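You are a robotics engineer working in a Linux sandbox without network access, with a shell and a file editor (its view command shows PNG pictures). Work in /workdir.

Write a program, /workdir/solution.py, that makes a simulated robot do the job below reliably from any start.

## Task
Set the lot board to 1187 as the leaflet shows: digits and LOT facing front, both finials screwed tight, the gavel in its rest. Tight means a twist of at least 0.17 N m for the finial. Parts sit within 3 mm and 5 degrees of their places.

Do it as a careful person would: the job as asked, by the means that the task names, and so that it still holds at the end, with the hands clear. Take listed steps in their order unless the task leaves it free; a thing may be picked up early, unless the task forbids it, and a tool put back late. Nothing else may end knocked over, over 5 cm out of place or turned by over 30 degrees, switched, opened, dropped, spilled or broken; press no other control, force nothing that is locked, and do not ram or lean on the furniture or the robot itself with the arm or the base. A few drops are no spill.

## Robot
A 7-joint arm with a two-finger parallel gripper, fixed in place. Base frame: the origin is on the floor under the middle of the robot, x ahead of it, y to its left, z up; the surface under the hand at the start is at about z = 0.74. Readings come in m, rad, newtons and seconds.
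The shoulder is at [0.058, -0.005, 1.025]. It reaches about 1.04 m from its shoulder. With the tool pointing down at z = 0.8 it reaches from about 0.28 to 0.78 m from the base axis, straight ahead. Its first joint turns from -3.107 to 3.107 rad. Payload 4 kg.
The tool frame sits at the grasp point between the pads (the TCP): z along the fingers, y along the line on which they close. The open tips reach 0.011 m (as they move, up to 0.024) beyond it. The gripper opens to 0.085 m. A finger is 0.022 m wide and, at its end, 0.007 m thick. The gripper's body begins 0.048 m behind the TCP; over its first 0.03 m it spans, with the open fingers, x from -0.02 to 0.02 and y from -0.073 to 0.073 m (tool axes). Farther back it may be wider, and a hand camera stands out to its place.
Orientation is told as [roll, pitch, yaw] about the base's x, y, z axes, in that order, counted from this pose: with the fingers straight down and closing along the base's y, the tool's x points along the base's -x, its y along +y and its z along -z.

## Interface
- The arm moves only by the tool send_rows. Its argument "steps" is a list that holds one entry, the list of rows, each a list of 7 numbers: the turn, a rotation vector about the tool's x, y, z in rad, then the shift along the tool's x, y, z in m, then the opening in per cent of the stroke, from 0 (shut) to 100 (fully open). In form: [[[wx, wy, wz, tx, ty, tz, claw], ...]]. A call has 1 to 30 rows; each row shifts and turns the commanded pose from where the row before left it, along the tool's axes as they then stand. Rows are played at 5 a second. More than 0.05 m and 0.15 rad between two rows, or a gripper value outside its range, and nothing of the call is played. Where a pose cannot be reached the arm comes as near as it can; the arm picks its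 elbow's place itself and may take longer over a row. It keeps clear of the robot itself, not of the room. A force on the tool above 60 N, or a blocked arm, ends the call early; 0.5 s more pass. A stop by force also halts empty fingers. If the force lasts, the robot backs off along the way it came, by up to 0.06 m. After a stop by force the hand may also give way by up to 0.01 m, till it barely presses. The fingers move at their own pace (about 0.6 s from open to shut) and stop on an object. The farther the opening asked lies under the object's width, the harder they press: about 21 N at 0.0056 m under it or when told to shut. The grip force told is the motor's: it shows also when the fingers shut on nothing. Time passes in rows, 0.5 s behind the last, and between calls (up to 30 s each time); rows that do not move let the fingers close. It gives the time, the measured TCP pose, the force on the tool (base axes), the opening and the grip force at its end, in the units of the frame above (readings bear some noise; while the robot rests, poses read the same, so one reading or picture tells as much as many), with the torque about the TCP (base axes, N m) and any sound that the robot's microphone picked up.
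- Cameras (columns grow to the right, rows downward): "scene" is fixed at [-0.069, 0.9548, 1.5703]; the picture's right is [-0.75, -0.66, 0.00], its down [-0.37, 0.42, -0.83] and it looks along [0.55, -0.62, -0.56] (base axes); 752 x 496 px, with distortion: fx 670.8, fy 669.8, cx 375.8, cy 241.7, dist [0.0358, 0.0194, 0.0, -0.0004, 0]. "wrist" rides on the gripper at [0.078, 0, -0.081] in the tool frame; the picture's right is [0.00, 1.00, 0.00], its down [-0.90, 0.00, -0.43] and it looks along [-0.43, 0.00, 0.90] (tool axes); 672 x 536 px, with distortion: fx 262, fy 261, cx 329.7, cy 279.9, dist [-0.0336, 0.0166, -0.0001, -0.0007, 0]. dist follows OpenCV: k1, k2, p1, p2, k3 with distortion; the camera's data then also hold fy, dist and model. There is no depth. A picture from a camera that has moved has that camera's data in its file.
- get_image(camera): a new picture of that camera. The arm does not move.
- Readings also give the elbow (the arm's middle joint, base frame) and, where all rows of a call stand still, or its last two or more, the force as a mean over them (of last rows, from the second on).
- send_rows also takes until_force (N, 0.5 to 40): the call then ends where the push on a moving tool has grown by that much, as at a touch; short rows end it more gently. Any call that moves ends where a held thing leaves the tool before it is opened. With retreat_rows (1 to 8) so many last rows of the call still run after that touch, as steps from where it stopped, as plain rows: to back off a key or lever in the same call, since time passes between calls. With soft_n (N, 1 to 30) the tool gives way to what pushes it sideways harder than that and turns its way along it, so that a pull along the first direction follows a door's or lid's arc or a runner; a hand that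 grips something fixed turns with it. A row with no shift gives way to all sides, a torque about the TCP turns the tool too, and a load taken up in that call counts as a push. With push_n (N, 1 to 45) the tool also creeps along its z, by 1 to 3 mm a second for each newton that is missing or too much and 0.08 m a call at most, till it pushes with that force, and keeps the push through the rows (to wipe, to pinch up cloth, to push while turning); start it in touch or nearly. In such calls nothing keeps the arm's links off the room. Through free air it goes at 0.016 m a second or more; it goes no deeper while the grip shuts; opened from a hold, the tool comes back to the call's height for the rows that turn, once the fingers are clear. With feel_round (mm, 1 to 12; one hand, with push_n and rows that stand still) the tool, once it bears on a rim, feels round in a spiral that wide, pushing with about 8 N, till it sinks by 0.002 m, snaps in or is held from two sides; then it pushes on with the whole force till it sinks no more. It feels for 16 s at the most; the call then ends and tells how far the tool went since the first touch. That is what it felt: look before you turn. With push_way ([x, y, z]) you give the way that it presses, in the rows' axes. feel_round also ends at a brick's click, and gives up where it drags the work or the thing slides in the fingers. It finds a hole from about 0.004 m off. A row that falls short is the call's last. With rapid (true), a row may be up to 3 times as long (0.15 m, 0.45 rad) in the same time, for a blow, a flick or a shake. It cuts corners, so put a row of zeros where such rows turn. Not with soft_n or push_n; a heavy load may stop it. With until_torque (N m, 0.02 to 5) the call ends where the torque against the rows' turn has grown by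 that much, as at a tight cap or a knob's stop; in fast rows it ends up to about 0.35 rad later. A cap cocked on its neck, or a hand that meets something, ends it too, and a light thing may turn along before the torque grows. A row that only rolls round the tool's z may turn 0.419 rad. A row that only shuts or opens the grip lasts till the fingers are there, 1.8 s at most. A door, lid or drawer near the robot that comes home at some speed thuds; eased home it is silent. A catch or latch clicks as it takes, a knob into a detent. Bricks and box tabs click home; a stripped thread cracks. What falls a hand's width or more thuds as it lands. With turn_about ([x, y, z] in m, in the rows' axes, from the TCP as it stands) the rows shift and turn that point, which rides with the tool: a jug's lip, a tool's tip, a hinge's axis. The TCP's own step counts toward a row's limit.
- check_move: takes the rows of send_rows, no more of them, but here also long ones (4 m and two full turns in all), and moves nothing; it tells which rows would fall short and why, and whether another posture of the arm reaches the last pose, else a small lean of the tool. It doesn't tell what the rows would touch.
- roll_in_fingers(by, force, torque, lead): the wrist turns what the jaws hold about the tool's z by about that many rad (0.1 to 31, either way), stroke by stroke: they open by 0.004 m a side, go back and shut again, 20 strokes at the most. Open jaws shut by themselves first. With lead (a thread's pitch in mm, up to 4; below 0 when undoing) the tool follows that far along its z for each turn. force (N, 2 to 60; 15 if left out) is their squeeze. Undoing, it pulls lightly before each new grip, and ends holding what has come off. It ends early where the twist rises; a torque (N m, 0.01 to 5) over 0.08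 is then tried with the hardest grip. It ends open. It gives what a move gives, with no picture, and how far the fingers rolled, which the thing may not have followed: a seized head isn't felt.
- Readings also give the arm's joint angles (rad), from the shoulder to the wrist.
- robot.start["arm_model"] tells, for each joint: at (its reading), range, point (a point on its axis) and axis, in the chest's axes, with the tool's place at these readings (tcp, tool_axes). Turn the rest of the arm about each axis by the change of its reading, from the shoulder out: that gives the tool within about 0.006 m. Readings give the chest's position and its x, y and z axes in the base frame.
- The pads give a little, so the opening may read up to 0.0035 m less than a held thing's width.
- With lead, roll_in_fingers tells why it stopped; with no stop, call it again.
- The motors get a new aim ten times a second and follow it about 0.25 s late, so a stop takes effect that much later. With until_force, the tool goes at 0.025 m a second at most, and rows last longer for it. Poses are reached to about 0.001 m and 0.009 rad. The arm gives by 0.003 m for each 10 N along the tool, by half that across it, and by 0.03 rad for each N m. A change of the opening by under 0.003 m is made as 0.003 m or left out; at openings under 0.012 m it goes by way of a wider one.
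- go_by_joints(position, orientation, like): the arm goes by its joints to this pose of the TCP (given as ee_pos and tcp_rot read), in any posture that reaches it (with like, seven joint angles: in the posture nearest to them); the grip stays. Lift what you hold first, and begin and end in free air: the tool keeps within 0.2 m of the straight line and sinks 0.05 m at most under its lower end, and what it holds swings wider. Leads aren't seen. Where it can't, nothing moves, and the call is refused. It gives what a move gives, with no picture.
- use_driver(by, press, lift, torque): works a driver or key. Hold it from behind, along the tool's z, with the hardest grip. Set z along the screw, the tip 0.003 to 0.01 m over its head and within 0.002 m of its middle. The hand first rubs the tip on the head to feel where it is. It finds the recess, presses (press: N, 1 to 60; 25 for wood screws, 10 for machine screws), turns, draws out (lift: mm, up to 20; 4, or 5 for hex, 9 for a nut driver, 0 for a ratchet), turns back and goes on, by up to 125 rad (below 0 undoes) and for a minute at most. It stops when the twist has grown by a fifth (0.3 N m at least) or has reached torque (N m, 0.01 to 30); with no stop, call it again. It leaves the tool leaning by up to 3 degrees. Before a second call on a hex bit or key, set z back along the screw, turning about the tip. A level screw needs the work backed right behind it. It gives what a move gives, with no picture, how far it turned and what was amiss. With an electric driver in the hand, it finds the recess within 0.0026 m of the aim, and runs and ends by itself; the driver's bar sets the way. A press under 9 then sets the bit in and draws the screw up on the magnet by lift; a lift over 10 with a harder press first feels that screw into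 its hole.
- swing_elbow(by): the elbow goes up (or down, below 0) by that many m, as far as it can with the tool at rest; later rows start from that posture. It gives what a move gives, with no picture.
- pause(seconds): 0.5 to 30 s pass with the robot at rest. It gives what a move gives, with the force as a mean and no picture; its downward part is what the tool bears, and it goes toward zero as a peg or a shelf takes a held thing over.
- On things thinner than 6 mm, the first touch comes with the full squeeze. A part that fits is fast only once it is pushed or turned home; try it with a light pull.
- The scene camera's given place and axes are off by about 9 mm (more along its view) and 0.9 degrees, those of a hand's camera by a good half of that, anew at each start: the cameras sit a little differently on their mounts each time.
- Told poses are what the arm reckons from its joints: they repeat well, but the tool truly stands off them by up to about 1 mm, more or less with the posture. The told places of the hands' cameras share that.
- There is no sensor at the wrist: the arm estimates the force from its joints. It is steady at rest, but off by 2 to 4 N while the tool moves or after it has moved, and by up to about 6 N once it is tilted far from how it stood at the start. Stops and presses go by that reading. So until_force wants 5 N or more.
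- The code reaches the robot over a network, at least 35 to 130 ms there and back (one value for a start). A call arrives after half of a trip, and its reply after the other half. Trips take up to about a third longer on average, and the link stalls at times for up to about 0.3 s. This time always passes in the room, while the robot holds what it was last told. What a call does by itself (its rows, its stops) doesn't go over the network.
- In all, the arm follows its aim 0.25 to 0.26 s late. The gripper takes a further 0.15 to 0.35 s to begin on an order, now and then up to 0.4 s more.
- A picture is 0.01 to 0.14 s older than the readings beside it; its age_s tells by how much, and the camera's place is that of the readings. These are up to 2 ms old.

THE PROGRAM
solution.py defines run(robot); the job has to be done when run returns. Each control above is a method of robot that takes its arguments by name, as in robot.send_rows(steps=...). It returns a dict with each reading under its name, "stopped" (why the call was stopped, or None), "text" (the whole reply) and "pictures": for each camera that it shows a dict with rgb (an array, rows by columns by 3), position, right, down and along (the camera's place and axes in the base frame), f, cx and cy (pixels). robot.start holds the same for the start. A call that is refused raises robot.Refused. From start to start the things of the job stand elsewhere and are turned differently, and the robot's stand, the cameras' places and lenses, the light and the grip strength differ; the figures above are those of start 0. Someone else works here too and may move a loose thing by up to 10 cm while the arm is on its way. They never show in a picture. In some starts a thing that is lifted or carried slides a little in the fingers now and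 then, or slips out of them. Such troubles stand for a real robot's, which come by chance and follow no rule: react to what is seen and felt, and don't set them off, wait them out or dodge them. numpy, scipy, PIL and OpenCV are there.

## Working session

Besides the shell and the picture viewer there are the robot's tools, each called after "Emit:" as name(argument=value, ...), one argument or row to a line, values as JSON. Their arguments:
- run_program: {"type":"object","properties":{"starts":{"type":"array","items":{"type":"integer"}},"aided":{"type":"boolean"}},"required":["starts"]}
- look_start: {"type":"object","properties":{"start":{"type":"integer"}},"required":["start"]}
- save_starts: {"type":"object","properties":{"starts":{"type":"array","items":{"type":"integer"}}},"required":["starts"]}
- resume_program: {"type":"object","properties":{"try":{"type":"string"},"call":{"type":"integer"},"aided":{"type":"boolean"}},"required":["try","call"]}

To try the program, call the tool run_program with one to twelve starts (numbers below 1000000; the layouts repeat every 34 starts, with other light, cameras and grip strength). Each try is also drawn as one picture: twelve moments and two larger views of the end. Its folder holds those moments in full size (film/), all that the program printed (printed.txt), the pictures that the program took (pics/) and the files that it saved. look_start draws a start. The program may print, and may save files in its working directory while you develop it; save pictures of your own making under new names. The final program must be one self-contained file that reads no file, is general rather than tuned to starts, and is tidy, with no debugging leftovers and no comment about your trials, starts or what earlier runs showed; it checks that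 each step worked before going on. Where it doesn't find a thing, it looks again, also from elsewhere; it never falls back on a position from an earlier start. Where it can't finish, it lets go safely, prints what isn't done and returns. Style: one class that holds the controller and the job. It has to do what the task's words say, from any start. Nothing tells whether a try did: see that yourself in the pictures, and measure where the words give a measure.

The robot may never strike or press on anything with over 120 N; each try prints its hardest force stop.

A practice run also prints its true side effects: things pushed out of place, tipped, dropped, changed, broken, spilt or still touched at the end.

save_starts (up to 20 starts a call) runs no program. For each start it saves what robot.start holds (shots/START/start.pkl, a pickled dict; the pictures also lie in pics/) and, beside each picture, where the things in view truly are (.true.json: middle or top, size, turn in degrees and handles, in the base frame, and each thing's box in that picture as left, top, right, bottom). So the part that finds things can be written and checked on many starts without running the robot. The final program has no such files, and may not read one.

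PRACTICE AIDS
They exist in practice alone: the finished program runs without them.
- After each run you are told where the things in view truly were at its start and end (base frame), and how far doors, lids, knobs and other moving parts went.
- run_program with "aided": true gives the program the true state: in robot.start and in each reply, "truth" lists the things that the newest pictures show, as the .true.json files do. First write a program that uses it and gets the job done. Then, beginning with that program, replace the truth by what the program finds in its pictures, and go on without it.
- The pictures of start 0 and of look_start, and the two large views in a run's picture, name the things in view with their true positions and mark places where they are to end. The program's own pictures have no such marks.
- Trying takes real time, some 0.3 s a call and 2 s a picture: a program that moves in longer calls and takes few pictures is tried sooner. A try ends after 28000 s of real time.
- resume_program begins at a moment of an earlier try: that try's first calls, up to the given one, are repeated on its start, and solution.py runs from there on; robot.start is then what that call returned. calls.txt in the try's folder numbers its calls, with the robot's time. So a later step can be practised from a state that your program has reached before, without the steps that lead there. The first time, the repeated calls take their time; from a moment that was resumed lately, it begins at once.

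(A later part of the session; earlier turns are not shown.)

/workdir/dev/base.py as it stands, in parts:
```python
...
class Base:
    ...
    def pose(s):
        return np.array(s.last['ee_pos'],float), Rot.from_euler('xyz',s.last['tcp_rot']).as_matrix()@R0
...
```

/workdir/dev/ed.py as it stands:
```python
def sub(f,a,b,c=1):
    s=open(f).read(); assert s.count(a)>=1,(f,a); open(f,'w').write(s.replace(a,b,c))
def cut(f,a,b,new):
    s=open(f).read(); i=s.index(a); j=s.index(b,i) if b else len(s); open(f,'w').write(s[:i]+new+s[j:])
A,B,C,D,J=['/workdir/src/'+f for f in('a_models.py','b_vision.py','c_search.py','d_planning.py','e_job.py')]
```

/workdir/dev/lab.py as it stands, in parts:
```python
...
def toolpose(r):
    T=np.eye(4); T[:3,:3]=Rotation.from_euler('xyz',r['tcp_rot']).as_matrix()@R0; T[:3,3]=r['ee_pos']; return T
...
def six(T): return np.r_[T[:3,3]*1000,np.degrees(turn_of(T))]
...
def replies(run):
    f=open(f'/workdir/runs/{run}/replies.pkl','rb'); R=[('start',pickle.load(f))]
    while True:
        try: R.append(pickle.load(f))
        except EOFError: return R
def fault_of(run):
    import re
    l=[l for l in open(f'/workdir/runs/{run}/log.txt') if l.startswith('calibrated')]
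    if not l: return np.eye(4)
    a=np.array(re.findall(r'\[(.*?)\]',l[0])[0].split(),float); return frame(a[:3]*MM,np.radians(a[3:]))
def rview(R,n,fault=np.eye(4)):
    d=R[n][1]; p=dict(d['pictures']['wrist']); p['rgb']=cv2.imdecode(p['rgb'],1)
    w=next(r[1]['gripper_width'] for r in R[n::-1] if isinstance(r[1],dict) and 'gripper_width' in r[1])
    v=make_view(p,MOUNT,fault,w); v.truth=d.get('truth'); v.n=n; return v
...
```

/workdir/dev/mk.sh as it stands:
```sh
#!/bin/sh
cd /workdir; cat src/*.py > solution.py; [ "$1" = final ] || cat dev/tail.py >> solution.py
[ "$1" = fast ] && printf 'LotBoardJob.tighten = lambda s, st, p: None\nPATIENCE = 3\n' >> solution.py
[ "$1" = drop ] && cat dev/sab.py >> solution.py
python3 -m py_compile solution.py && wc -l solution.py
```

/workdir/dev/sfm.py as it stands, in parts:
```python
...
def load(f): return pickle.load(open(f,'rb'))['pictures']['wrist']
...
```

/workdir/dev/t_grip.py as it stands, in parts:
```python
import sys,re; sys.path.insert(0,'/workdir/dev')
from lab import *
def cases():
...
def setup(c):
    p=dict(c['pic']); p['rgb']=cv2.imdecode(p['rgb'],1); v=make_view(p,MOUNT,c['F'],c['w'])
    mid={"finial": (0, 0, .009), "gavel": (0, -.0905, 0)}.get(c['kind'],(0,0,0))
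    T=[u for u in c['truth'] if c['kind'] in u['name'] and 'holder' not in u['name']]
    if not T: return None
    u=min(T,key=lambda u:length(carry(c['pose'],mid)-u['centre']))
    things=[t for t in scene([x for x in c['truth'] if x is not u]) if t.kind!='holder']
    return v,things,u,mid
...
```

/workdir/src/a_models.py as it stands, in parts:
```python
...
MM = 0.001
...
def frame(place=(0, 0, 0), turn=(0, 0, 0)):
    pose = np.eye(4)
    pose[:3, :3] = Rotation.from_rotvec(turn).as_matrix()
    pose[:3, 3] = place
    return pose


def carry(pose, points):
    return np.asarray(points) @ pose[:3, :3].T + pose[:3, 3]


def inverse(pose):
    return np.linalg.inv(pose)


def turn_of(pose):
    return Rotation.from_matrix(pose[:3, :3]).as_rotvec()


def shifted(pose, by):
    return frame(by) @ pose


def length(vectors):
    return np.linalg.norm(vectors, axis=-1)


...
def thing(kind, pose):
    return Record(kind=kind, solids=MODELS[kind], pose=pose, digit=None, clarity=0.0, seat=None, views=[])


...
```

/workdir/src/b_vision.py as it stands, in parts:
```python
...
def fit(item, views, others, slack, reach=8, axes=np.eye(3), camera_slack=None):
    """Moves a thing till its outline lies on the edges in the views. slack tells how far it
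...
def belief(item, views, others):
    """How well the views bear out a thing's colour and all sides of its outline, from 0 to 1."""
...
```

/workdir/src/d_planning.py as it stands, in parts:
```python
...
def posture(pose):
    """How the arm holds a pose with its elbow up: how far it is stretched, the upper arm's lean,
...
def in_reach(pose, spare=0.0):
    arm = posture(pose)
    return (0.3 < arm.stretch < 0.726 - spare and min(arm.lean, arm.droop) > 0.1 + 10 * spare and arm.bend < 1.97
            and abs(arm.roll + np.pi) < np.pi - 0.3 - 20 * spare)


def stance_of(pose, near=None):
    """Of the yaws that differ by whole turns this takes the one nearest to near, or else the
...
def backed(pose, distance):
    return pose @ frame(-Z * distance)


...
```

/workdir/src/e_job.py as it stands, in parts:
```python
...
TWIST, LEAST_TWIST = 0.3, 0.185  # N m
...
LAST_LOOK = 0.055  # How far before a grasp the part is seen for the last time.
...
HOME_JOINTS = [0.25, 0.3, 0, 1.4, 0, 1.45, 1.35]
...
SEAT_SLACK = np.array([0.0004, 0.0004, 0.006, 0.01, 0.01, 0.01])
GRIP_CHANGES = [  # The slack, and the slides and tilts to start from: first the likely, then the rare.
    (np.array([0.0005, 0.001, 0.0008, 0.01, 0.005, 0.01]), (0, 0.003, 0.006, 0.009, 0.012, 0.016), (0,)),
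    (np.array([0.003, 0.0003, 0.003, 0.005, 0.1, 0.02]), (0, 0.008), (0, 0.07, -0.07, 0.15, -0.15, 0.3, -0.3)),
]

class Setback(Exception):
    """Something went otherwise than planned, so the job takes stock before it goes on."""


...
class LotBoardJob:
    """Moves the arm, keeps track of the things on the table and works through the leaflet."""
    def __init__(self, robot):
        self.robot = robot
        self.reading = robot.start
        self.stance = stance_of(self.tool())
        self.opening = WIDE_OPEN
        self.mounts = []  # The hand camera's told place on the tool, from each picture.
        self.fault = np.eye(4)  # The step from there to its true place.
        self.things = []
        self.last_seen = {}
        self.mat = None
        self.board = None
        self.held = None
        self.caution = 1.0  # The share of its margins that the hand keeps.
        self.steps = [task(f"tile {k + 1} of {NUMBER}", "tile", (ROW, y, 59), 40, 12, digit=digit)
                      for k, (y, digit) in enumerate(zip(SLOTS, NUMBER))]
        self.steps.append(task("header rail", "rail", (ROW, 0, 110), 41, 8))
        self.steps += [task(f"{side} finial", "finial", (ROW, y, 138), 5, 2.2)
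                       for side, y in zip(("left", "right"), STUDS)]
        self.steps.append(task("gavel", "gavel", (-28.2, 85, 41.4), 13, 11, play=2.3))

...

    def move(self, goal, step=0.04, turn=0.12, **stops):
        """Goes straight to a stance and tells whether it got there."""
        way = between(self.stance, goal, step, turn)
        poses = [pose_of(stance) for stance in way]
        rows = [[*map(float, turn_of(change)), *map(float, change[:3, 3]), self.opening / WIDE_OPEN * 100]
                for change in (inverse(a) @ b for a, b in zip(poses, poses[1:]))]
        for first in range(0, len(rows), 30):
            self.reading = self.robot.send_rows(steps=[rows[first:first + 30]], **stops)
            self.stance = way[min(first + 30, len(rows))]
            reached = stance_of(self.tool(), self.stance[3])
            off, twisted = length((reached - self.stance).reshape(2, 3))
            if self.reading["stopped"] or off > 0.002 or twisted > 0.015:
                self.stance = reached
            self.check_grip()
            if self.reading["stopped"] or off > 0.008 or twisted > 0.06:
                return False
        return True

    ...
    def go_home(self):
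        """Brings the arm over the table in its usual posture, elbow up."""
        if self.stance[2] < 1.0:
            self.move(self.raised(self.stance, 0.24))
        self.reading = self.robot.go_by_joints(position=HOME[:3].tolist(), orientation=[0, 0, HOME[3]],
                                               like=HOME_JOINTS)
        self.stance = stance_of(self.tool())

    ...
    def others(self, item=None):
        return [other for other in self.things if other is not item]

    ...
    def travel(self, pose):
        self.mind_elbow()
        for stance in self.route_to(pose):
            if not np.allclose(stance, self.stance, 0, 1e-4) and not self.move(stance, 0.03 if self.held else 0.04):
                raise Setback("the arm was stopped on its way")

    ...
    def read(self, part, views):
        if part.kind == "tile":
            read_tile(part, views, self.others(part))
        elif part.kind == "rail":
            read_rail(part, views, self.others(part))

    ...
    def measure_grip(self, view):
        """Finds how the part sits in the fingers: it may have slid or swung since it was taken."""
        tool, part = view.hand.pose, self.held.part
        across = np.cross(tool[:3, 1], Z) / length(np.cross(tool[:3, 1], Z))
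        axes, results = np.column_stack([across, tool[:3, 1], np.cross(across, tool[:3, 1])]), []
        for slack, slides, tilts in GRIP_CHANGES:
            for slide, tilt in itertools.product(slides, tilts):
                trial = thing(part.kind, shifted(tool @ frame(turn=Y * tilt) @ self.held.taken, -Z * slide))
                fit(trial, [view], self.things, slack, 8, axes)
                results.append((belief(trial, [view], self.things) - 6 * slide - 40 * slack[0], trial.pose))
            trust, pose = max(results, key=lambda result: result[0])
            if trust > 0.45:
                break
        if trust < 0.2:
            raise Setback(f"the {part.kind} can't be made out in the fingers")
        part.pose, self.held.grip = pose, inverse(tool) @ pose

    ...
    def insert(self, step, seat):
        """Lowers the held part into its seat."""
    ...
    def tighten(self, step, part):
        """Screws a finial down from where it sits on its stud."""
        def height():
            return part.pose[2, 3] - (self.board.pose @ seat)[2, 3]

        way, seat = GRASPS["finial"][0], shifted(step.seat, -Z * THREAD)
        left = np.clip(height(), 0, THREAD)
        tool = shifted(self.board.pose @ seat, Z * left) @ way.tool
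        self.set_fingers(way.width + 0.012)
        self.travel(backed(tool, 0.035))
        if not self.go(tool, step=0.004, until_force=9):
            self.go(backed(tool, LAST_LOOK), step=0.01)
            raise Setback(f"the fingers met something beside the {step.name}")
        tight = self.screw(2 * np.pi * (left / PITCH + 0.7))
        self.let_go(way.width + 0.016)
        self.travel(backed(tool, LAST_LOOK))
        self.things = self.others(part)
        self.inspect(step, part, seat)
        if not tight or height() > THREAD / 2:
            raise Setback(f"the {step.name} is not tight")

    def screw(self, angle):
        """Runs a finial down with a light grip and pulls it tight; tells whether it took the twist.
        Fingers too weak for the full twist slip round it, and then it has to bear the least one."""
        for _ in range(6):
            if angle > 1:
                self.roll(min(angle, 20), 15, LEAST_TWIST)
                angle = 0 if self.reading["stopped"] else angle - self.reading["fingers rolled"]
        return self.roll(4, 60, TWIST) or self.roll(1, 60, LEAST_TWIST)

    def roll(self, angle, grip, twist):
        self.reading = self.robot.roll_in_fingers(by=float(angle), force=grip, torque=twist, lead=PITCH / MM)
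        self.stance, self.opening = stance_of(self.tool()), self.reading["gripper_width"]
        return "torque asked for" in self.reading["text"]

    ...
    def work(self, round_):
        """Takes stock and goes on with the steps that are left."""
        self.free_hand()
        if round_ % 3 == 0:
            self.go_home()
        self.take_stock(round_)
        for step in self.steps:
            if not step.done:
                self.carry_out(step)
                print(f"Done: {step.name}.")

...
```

View /tmp/v/a.jpg

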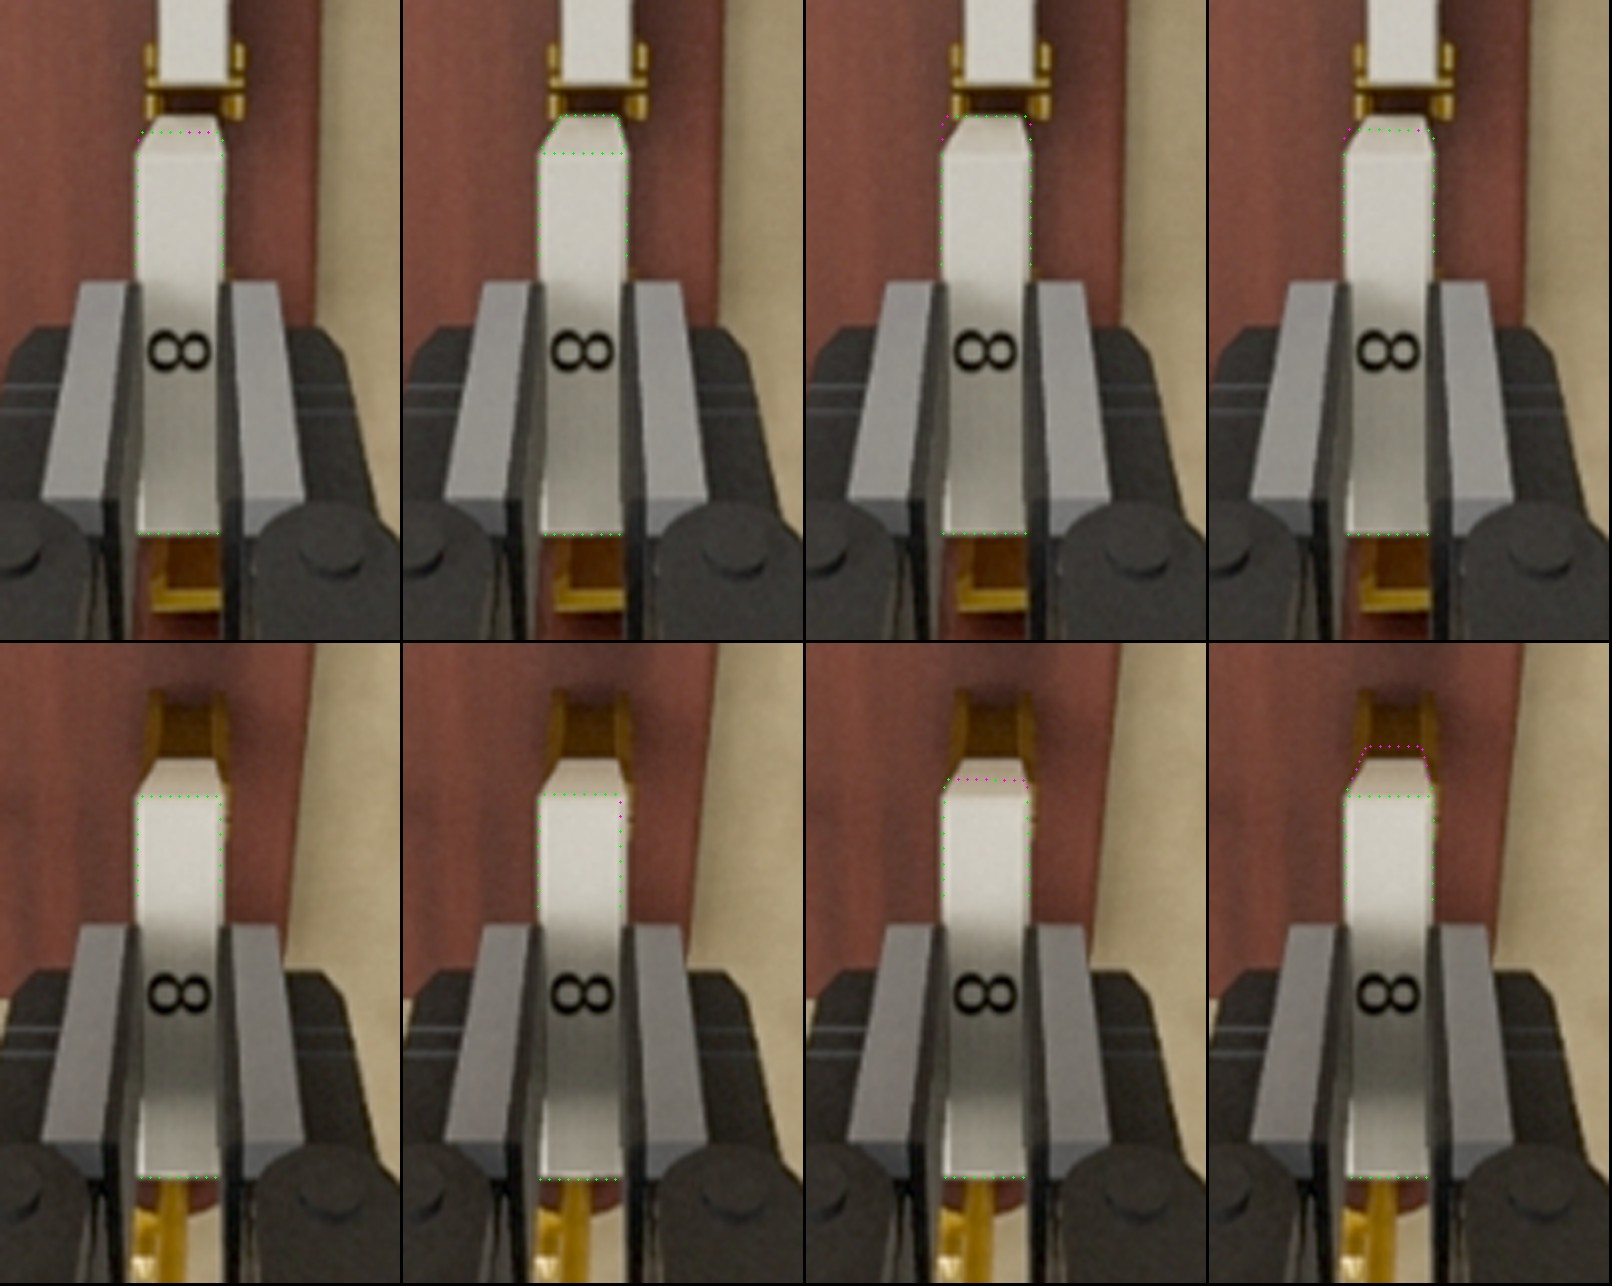

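```bash
cd /workdir && cp -r src /tmp/src_030 && cat > /tmp/e1.py <<'EOF'
import sys; sys.path.insert(0,'/workdir/dev')
from ed import *
cut(J,'GRIP_CHANGES = [','\n\nclass Setback','''
# How a part may have moved in the fingers: first the likely changes, then the rare ones.
SLIDES = [Record(slide=slide, tilt=0, doubt=0.02 + 6 * min(slide, 0.016),
                 slack=np.array([0.0005 + 0.04 * slide, 0.001, 0.0008, 0.01, 0.005 + slide, 0.01]))
          for slide in np.arange(0, 0.028, 0.003)]
SWINGS = [Record(slide=slide, tilt=tilt, doubt=0.12 + 6 * slide,
                 slack=np.array([0.003, 0.0003, 0.003, 0.005, 0.1, 0.02]))
          for slide in (0, 0.008) for tilt in (0, 0.07, -0.07, 0.15, -0.15, 0.3, -0.3)]
''')
cut(J,'        for slack, slides, tilts in GRIP_CHANGES:','            trust, pose = max(results','''        for changes in (SLIDES, SWINGS):
            for change in changes:
                start = shifted(tool @ frame(turn=Y * change.tilt) @ self.held.taken, -Z * change.slide)
                trial = thing(part.kind, start)
                fit(trial, [view], self.things, change.slack, 8, axes)
                results.append((belief(trial, [view], self.things) - change.doubt, trial.pose))
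''')
EOF
python3 /tmp/e1.py && cat > /tmp/q4.py <<'EOF'
import sys; sys.path.insert(0,'/workdir/dev')
from t_grip import *
O=types.ModuleType('O'); exec(''.join(open('/tmp/src_030/'+f).read() for f in sorted(os.listdir('/tmp/src_030')) if f.endswith('.py')),O.__dict__)
def meas(M,kind,v,things,taken):
    job=M.LotBoardJob.__new__(M.LotBoardJob); job.things=things
    job.held=Record(part=thing(kind,None),taken=taken)
    try: job.measure_grip(v); return job.held.part.pose
    except M.Setback: return v.hand.pose@taken
R=replies('030_start36'); F=fault_of('030_start36')
fr=lambda a:frame(np.array(a[:3])*MM,np.radians(a[3:]))
v0=rview(R,127,F)
nominal=fr([567.5,32.1,857.2,22.5,-0.3,-1.9])@inverse(fr([0.3,7.8,-5.8,22.6,-0.3,-1.9]))
taken=inverse(v0.hand.pose)@nominal
board=thing('board',fr([529.2,49.9,740.4,0,0,0]))
things=[board]+[thing('tile',board.pose@frame((0.04,y,0.059))) for y in (0.078,0.026)]
for n in (127,129,131,139,141,145):
    v=rview(R,n,F); p=meas(S,'tile',v,things,taken); print(n,six(inverse(v.hand.pose@taken)@p),belief(thing('tile',p),[v],things))
res=[]
for c in cases():
    s=setup(c)
    if s is None: continue
    v,things,u,mid=s; row=[]
    for M in (O,S):
        p=meas(M,c['kind'],v,things,inverse(v.hand.pose)@c['nominal'])
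        row.append(np.r_[(carry(p,mid)-u['centre'])*1000,np.degrees(length(turn_of(inverse(c['nominal'])@p))),belief(thing(c['kind'],p),[v],things)])
    res.append((c['kind'],row))
    if length(row[0][:3]-row[1][:3])>0.7: print(c['run'],c['n'],c['kind'],u['tilt'],*[r.round(1) for r in row],flush=True)
for k in('tile','rail','finial','gavel'):
    a=np.array([r for kk,r in res if kk==k]); print(k,len(a))
    for i in (0,1): print('  ',i,'med',np.median(abs(a[:,i]),0),'p90',np.percentile(abs(a[:,i]),90,0))
EOF
time python3 /tmp/q4.py
```

```text
127 [  0.39  -1.31 -23.67  -2.82  -0.06  -0.03] 0.8653799262154941
129 [  0.16   5.33 -13.9    0.45   0.03   0.  ] 0.4133508842165406
131 [  0.39  -0.61 -21.07  -2.83  -0.01  -0.06] 0.8378670615009157
139 [  0.34   1.39 -18.27  -0.68   0.07  -0.02] 0.570968487101122
141 [-0. -0. -0. -0. -0.  0.] 0.18331087172813032
145 [ 0. -0. -0.  0.  0. -0.] 0.06015838004724837
015_start13 93 tile 0 [ 0.3  0.2 -0.   0.2  0.8] [ 0.3 -0.6 -1.3  0.2  0.9]
015_start16 95 tile 0 [-0.7 -0.1  0.   0.1  0.7] [-0.7 -1.2 -1.4  0.2  0.9]
015_start5 66 tile 2 [ 0.8 -0.7  0.3  3.   0.9] [ 1.  -1.5 -6.5  1.1  0.6]
015_start5 70 tile 2 [ 1.1 -0.1  0.4  0.1  0.5] [ 1.1 -0.6  4.9  0.2  0.5]
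023_start20 69 tile 0 [ 0.6 -0.7  0.4  0.1  0.8] [ 0.6 -1.3 -2.2  0.2  0.8]
023_start23 128 tile 0 [1.8 1.3 0.3 0.2 0.9] [ 1.7  0.2 -1.   0.3  0.9]
023_start30 47 tile 3 [-1.3 -0.   1.   0.4  0.7] [-1.4 -1.4 -0.3  1.   0.8]
023_start30 96 tile 1 [-1.3 -1.7 -0.9  1.2  0.9] [-1.7 -1.3 -1.5  0.2  0.7]
tile 104
   0 med [0.57 0.33 0.32 0.15 0.83] p90 [1.19 1.13 0.9  0.29 0.91]
   1 med [0.57 0.36 0.34 0.17 0.82] p90 [1.19 1.2  1.13 0.3  0.91]
rail 25
   0 med [0.35 0.3  0.34 0.13 1.  ] p90 [1.43 0.76 0.89 0.25 1.01]
   1 med [0.35 0.3  0.34 0.13 1.  ] p90 [1.43 0.76 0.89 0.25 1.01]
finial 91
   0 med [0.54 0.46 0.54 0.04 0.87] p90 [1.34 1.04 1.17 0.12 0.98]
   1 med [0.54 0.46 0.54 0.04 0.87] p90 [1.34 1.04 1.17 0.12 0.98]
gavel 29
   0 med [0.43 0.31 0.48 0.27 0.79] p90 [1.03 0.87 0.99 0.4  0.84]
   1 med [0.43 0.31 0.48 0.27 0.79] p90 [1.03 0.87 0.99 0.4  0.84]
real	1m38.061s
user	1m38.476s
sys	0m0.939s
```

```bash
cd /workdir && cat > /tmp/e1.py <<'EOF'
import sys; sys.path.insert(0,'/workdir/dev')
from ed import *
cut(J,'\n# How a part may have moved','\n\nclass Setback','''

def changes(slides, tilts, slack, doubt):
    """Ways in which a part may have moved in the fingers; the rarer, the more they are doubted."""
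    return [Record(slide=slide, tilt=tilt, slack=np.array(slack), doubt=doubt + 6 * slide)
            for slide, tilt in itertools.product(slides, tilts)]


SLIDES = (changes((0, 0.003, 0.006, 0.009, 0.012, 0.016), [0], (0.0005, 0.001, 0.0008, 0.01, 0.005, 0.01), 0.02)
          + changes((0.018, 0.021, 0.024), (0.04, -0.04), (0.0015, 0.001, 0.001, 0.01, 0.02, 0.01), 0.04))
SWINGS = changes((0, 0.008), (0, 0.07, -0.07, 0.15, -0.15, 0.3, -0.3), (0.003, 0.0003, 0.003, 0.005, 0.1, 0.02), 0.12)
''')
sub(J,'''        for changes in (SLIDES, SWINGS):
            for change in changes:''','''        for group in (SLIDES, SWINGS):
            for change in group:''')
EOF
python3 /tmp/e1.py && time python3 /tmp/q4.py
```

```text
127 [  0.41  -0.89 -22.    -3.53  -0.07  -0.06] 0.8799361279009139
129 [  0.3    3.13 -16.63  -1.6    0.05   0.  ] 0.5396861904898297
131 [  0.4   -0.96 -21.37  -3.41  -0.05  -0.07] 0.8436070335689154
139 [  0.34   0.28 -18.92  -2.43   0.07  -0.03] 0.6040735835950316
141 [-0. -0. -0. -0. -0.  0.] 0.18331087172813032
145 [ 0. -0. -0.  0.  0. -0.] 0.06015838004724837
tile 104
   0 med [0.57 0.33 0.32 0.15 0.83] p90 [1.19 1.13 0.9  0.29 0.91]
   1 med [0.57 0.33 0.32 0.15 0.83] p90 [1.19 1.13 0.9  0.29 0.91]
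rail 25
   0 med [0.35 0.3  0.34 0.13 1.  ] p90 [1.43 0.76 0.89 0.25 1.01]
   1 med [0.35 0.3  0.34 0.13 1.  ] p90 [1.43 0.76 0.89 0.25 1.01]
finial 91
   0 med [0.54 0.46 0.54 0.04 0.87] p90 [1.34 1.04 1.17 0.12 0.98]
   1 med [0.54 0.46 0.54 0.04 0.87] p90 [1.34 1.04 1.17 0.12 0.98]
gavel 29
   0 med [0.43 0.31 0.48 0.27 0.79] p90 [1.03 0.87 0.99 0.4  0.84]
   1 med [0.43 0.31 0.48 0.27 0.79] p90 [1.03 0.87 0.99 0.4  0.84]
real	1m43.539s
user	1m44.013s
sys	0m0.827s
```

```bash
cd /workdir && cat > /tmp/e2.py <<'EOF'
import sys; sys.path.insert(0,'/workdir/dev')
from ed import *
sub(J,'''        self.reading = robot.start
        self.stance = stance_of(self.tool())
''','''        self.reading = robot.start
        self.stance = self.told_stance()
''')
sub(J,'''    def move(self, goal,''','''    def told_stance(self):
        """The stance from the readings; the last joint tells how many turns its yaw has."""
        tool = self.tool()
        return stance_of(tool, np.arctan2(tool[1, 3], tool[0, 3]) + self.reading["joint angles"][-1] - np.pi)

    def move(self, goal,''')
sub(J,'''                                               like=HOME_JOINTS)
        self.stance = stance_of(self.tool())''','''                                               like=HOME_JOINTS)
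        self.stance = self.told_stance()''')
sub(J,'''self.stance, self.opening = stance_of(self.tool()), self.reading["gripper_width"]''','''self.stance, self.opening = self.told_stance(), self.reading["gripper_width"]''')
sub(J,'''        self.travel(backed(tool, LAST_LOOK))
        self.things = self.others(part)''','''        self.move(stance_of(backed(tool, LAST_LOOK)), turn=0.14)
        self.things = self.others(part)''')
sub(J,'''or self.roll(1, 60, LEAST_TWIST)''','''or any(self.roll(1, 60, LEAST_TWIST) for _ in range(4))''')
sub(J,'''        if round_ % 3 == 0:
            self.go_home()''','''        if round_ % 3 == 0 or not in_reach(self.tool(), -0.005):
            self.go_home()''')
EOF
python3 /tmp/e2.py && cat dev/fake.py | head -80; cat > /tmp/q5.py <<'EOF'
import sys; sys.path.insert(0,'/workdir/dev')
from lab import *
# check the yaw branch from the last joint on all start readings and a sample of replies
for f in sorted(glob.glob('/workdir/shots/*/start.pkl'))[:40]:
    r=pickle.load(open(f,'rb')); T=toolpose(r); near=np.arctan2(T[1,3],T[0,3])+r['joint angles'][-1]-np.pi
    print('%s %.2f/%.2f/%.2f'%(f.split('/')[3],near,stance_of(T,near)[3],stance_of(T)[3]),end='; ')
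EOF
python3 /tmp/q5.py
```

```text
import sys; sys.path.insert(0,'/workdir/dev')
from lab import *
import re,traceback
WORD={'one':'1','three':'3','four':'4','seven':'7','eight':'8'}
def layout(s):
    """true things, completed from runs"""
    T={(t['name'],tuple(t['centre'])):t for t in LAY[s]}; leaf=None
    for d in sorted(glob.glob('/workdir/runs/0[0-9][0-9]_start*')):
        if int(d.split('start')[1])%34==s and os.path.exists(d+'/log.txt'):
            for l in open(d+'/log.txt'):
                if ' leaflet None' in l and leaf is None and '008_' not in d:
                    a=np.array(re.findall(r'\[(.*?)\]',l)[0].split(),float); leaf=thing('leaflet',frame(a[:3]*MM,np.radians(a[3:])))
    out=[]
    for t in T.values():
        a=from_truth(t)
        if a is None or a.kind=='holder': continue
        if a.kind=='tile': a.digit=WORD[t['name'].split()[1]]; out+=holder_under('tile',a.pose)
        if a.kind=='finial' and t['tilt']>45: a.pose=frame(np.array(t['centre'])*(1,1,0),Z*np.radians(t['yaw']))@resting('finial',QUARTER*X)@frame(-Z*.009)
        if a.kind=='gavel': a.pose=frame(a.pose[:3,3]*(1,1,0),Z*np.radians(t['yaw']+90))@resting('gavel',.055*X)
        a.clarity=1; out.append(a)
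    if not any(a.kind=='leaflet' for a in out) and leaf: out.append(leaf)
    return out
class Fake:
    class Refused(Exception): pass
    def __init__(s): s.T=pose_of(np.array([.444,.12,1.03,0,0,0])); s.w=.085; s.rows=0; s.job=None; s.start=s.r(); s.wid=0; s.carry=0
    def r(s,text=''):
        w=s.T[:3,3]-WRIST*s.T[:3,2]
        return dict(ee_pos=s.T[:3,3].copy(),tcp_rot=Rotation.from_matrix((s.T@DOWN)[:3,:3]).as_euler('xyz'),gripper_width=s.w,stopped=None,text=text,elbow=(w+SHOULDER)/2,ft_force=[0,0,0])
    def send_rows(s,steps,**k):
        for r in steps[0]:
            assert length(np.array(r[:3]))<.15 and length(np.array(r[3:6]))<.05
            s.T=s.T@frame(r[3:6],r[:3]); s.w=r[6]*.00085 or s.wid; s.rows+=1; s.carry+=r[6]==0
            if not in_reach(s.T,-.008): print('   unreachable',stance_of(s.T),posture(s.T))
        return s.r()
    def go_by_joints(s,position,orientation,like): s.T=pose_of(np.r_[position,orientation[2],0,0]); return s.r()
    def roll_in_fingers(s,**k): s.w=.036; return {**s.r('torque asked for'),'stopped':'x'}
class Job(LotBoardJob):
    def look(s):
        s.mounts.append([*MOUNT[:3,3],*turn_of(MOUNT)]); return Record(hand=Record(pose=s.tool()))
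    def read(s,p,v):
        if len(v)<2: s.notes.append('%s views %d'%(p.kind,len(v)))
    def pick(s,part,plan):
        s.robot.wid=plan.way.width; a=stance_of(plan.pose@plan.way.tool); b=stance_of((s.board.pose@plan.seat if plan.rest is None else plan.rest)@plan.way.tool)
        s.notes.append('%s%d>%d%s%s'%(part.kind[0],np.degrees(length(a[4:])),np.degrees(length(b[4:])),'R'*(plan.rest is not None),'!'*(plan.gap<.015)+'!!'*(s.caution<1))); super().pick(part,plan)
    def put_down(s,rest):
        p=s.held.part; super().put_down(rest)
        if p.kind=='finial' and rest[2,2]>.8: p.pose=frame(rest[:3,3]*(1,1,0))@resting('finial',0*X)
    def attempt(s,a,*k):
        try: a(*k)
        except Setback as e: s.notes.append('SETBACK %s @%s'%(e,'/'.join(f.name for f in traceback.extract_tb(e.__traceback__)[-3:]))); return False
        return True
def run1(s,things=None):
    things=things or layout(s)
    kinds=[a.kind for a in things]
    rb=Fake(); J=Job(rb); J.notes=[]
    if 'board' not in kinds: return 'no board'
    J.steps=[st for st in J.steps if any(a.kind==st.kind and a.digit==st.digit for a in things)]
    bp=next(a for a in things if a.kind=='board').pose[:2,3]; S.find_mat=lambda v: bp+np.array([[-.33,-.6],[.43,.575]]); S.read_rail=lambda *a:None
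    S.search=lambda kind,v,mat,known,h=(): [a for a in things if (a.kind==kind or kind=='tile' and a.kind=='holder') and not any(a is b for b in known)]
    S.best_fit=lambda kind,poses,*a: (.9,poses[0]); S.fit=lambda *a,**k: np.eye(4); S.PATIENCE=1; S.belief=lambda *a:.9; S.print=lambda *a:None
    def detour_(*a):
        t=time.time(); w=detour(*a); J.notes.append('DETOUR(%s,%.1fs)'%(w and len(w),time.time()-t))
        if w and os.environ.get('V'): print(np.array(w))
        return w
    S.detour=detour_
    t=time.time(); J.run(); return ' '.join(n for n in J.notes if 'views 9' not in n)+' rows %d carry %d %.0fs'%(rb.rows,rb.carry,time.time()-t)+('' if 'leaflet' in kinds else ' (no leaflet)')
if __name__=='__main__':
    for s in map(int,sys.argv[1:]) if sys.argv[1:] else range(34): print(s,run1(s),flush=True)
0 -0.43/0.00/0.00; 1 -6.03/-6.28/-6.28; 10 -5.99/-6.28/-6.28; 11 -0.12/0.00/0.00; 12 -0.08/0.00/0.00; 13 -5.99/-6.28/-6.28; 14 -0.11/0.00/0.00; 15 -0.39/0.00/0.00; 16 -5.57/-6.28/-6.28; 17 -5.97/-6.28/-6.28; 18 -0.40/0.00/0.00; 19 -5.98/-6.28/-6.28; 2 -0.42/0.00/0.00; 20 -6.16/-6.28/-6.28; 21 -0.14/0.00/0.00; 22 -0.42/0.00/0.00; 23 -0.17/0.00/0.00; 24 -0.44/0.00/0.00; 25 -6.11/-6.28/-6.28; 26 -5.96/-6.28/-6.28; 27 -5.44/-6.28/-6.28; 28 -0.15/0.00/0.00; 29 -6.02/-6.28/-6.28; 3 -0.21/0.00/0.00; 30 -6.07/-6.28/-6.28; 31 -6.10/-6.28/-6.28; 32 -5.98/-6.28/-6.28; 33 -0.40/-0.00/-0.00; 4 -0.17/0.00/0.00; 5 -0.14/0.00/0.00; 6 -0.31/0.00/0.00; 7 -6.18/-6.28/-6.28; 8 -0.40/0.00/0.00; 9 -6.10/-6.29/-6.29; 
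```

```bash
cd /workdir && sed -i 's/self.move(stance_of(backed(tool, LAST_LOOK)), turn=0.14)/self.move(stance_of(backed(tool, LAST_LOOK)))/' src/e_job.py && python3 - <<'EOF'
import sys; sys.path.insert(0,'/workdir/dev')
from ed import *
sub('/workdir/dev/fake.py',"return dict(ee_pos","return dict({'joint angles':[posture(s.T).roll+np.pi]},ee_pos")
EOF
python3 dev/fake.py 1 28 && dev/mk.sh
```

```text
1 t0>0 t0>0 t16>15 t0>0 r0>0 f0>0 f34>43R f0>0 g14>13 rows 1018 carry 420 6s
28 t0>0 t0>0 t15>15 t0>0 r0>0!!! f11>55R f0>0 f0>0 g14>13 rows 1105 carry 454 7s
1733 solution.py
```

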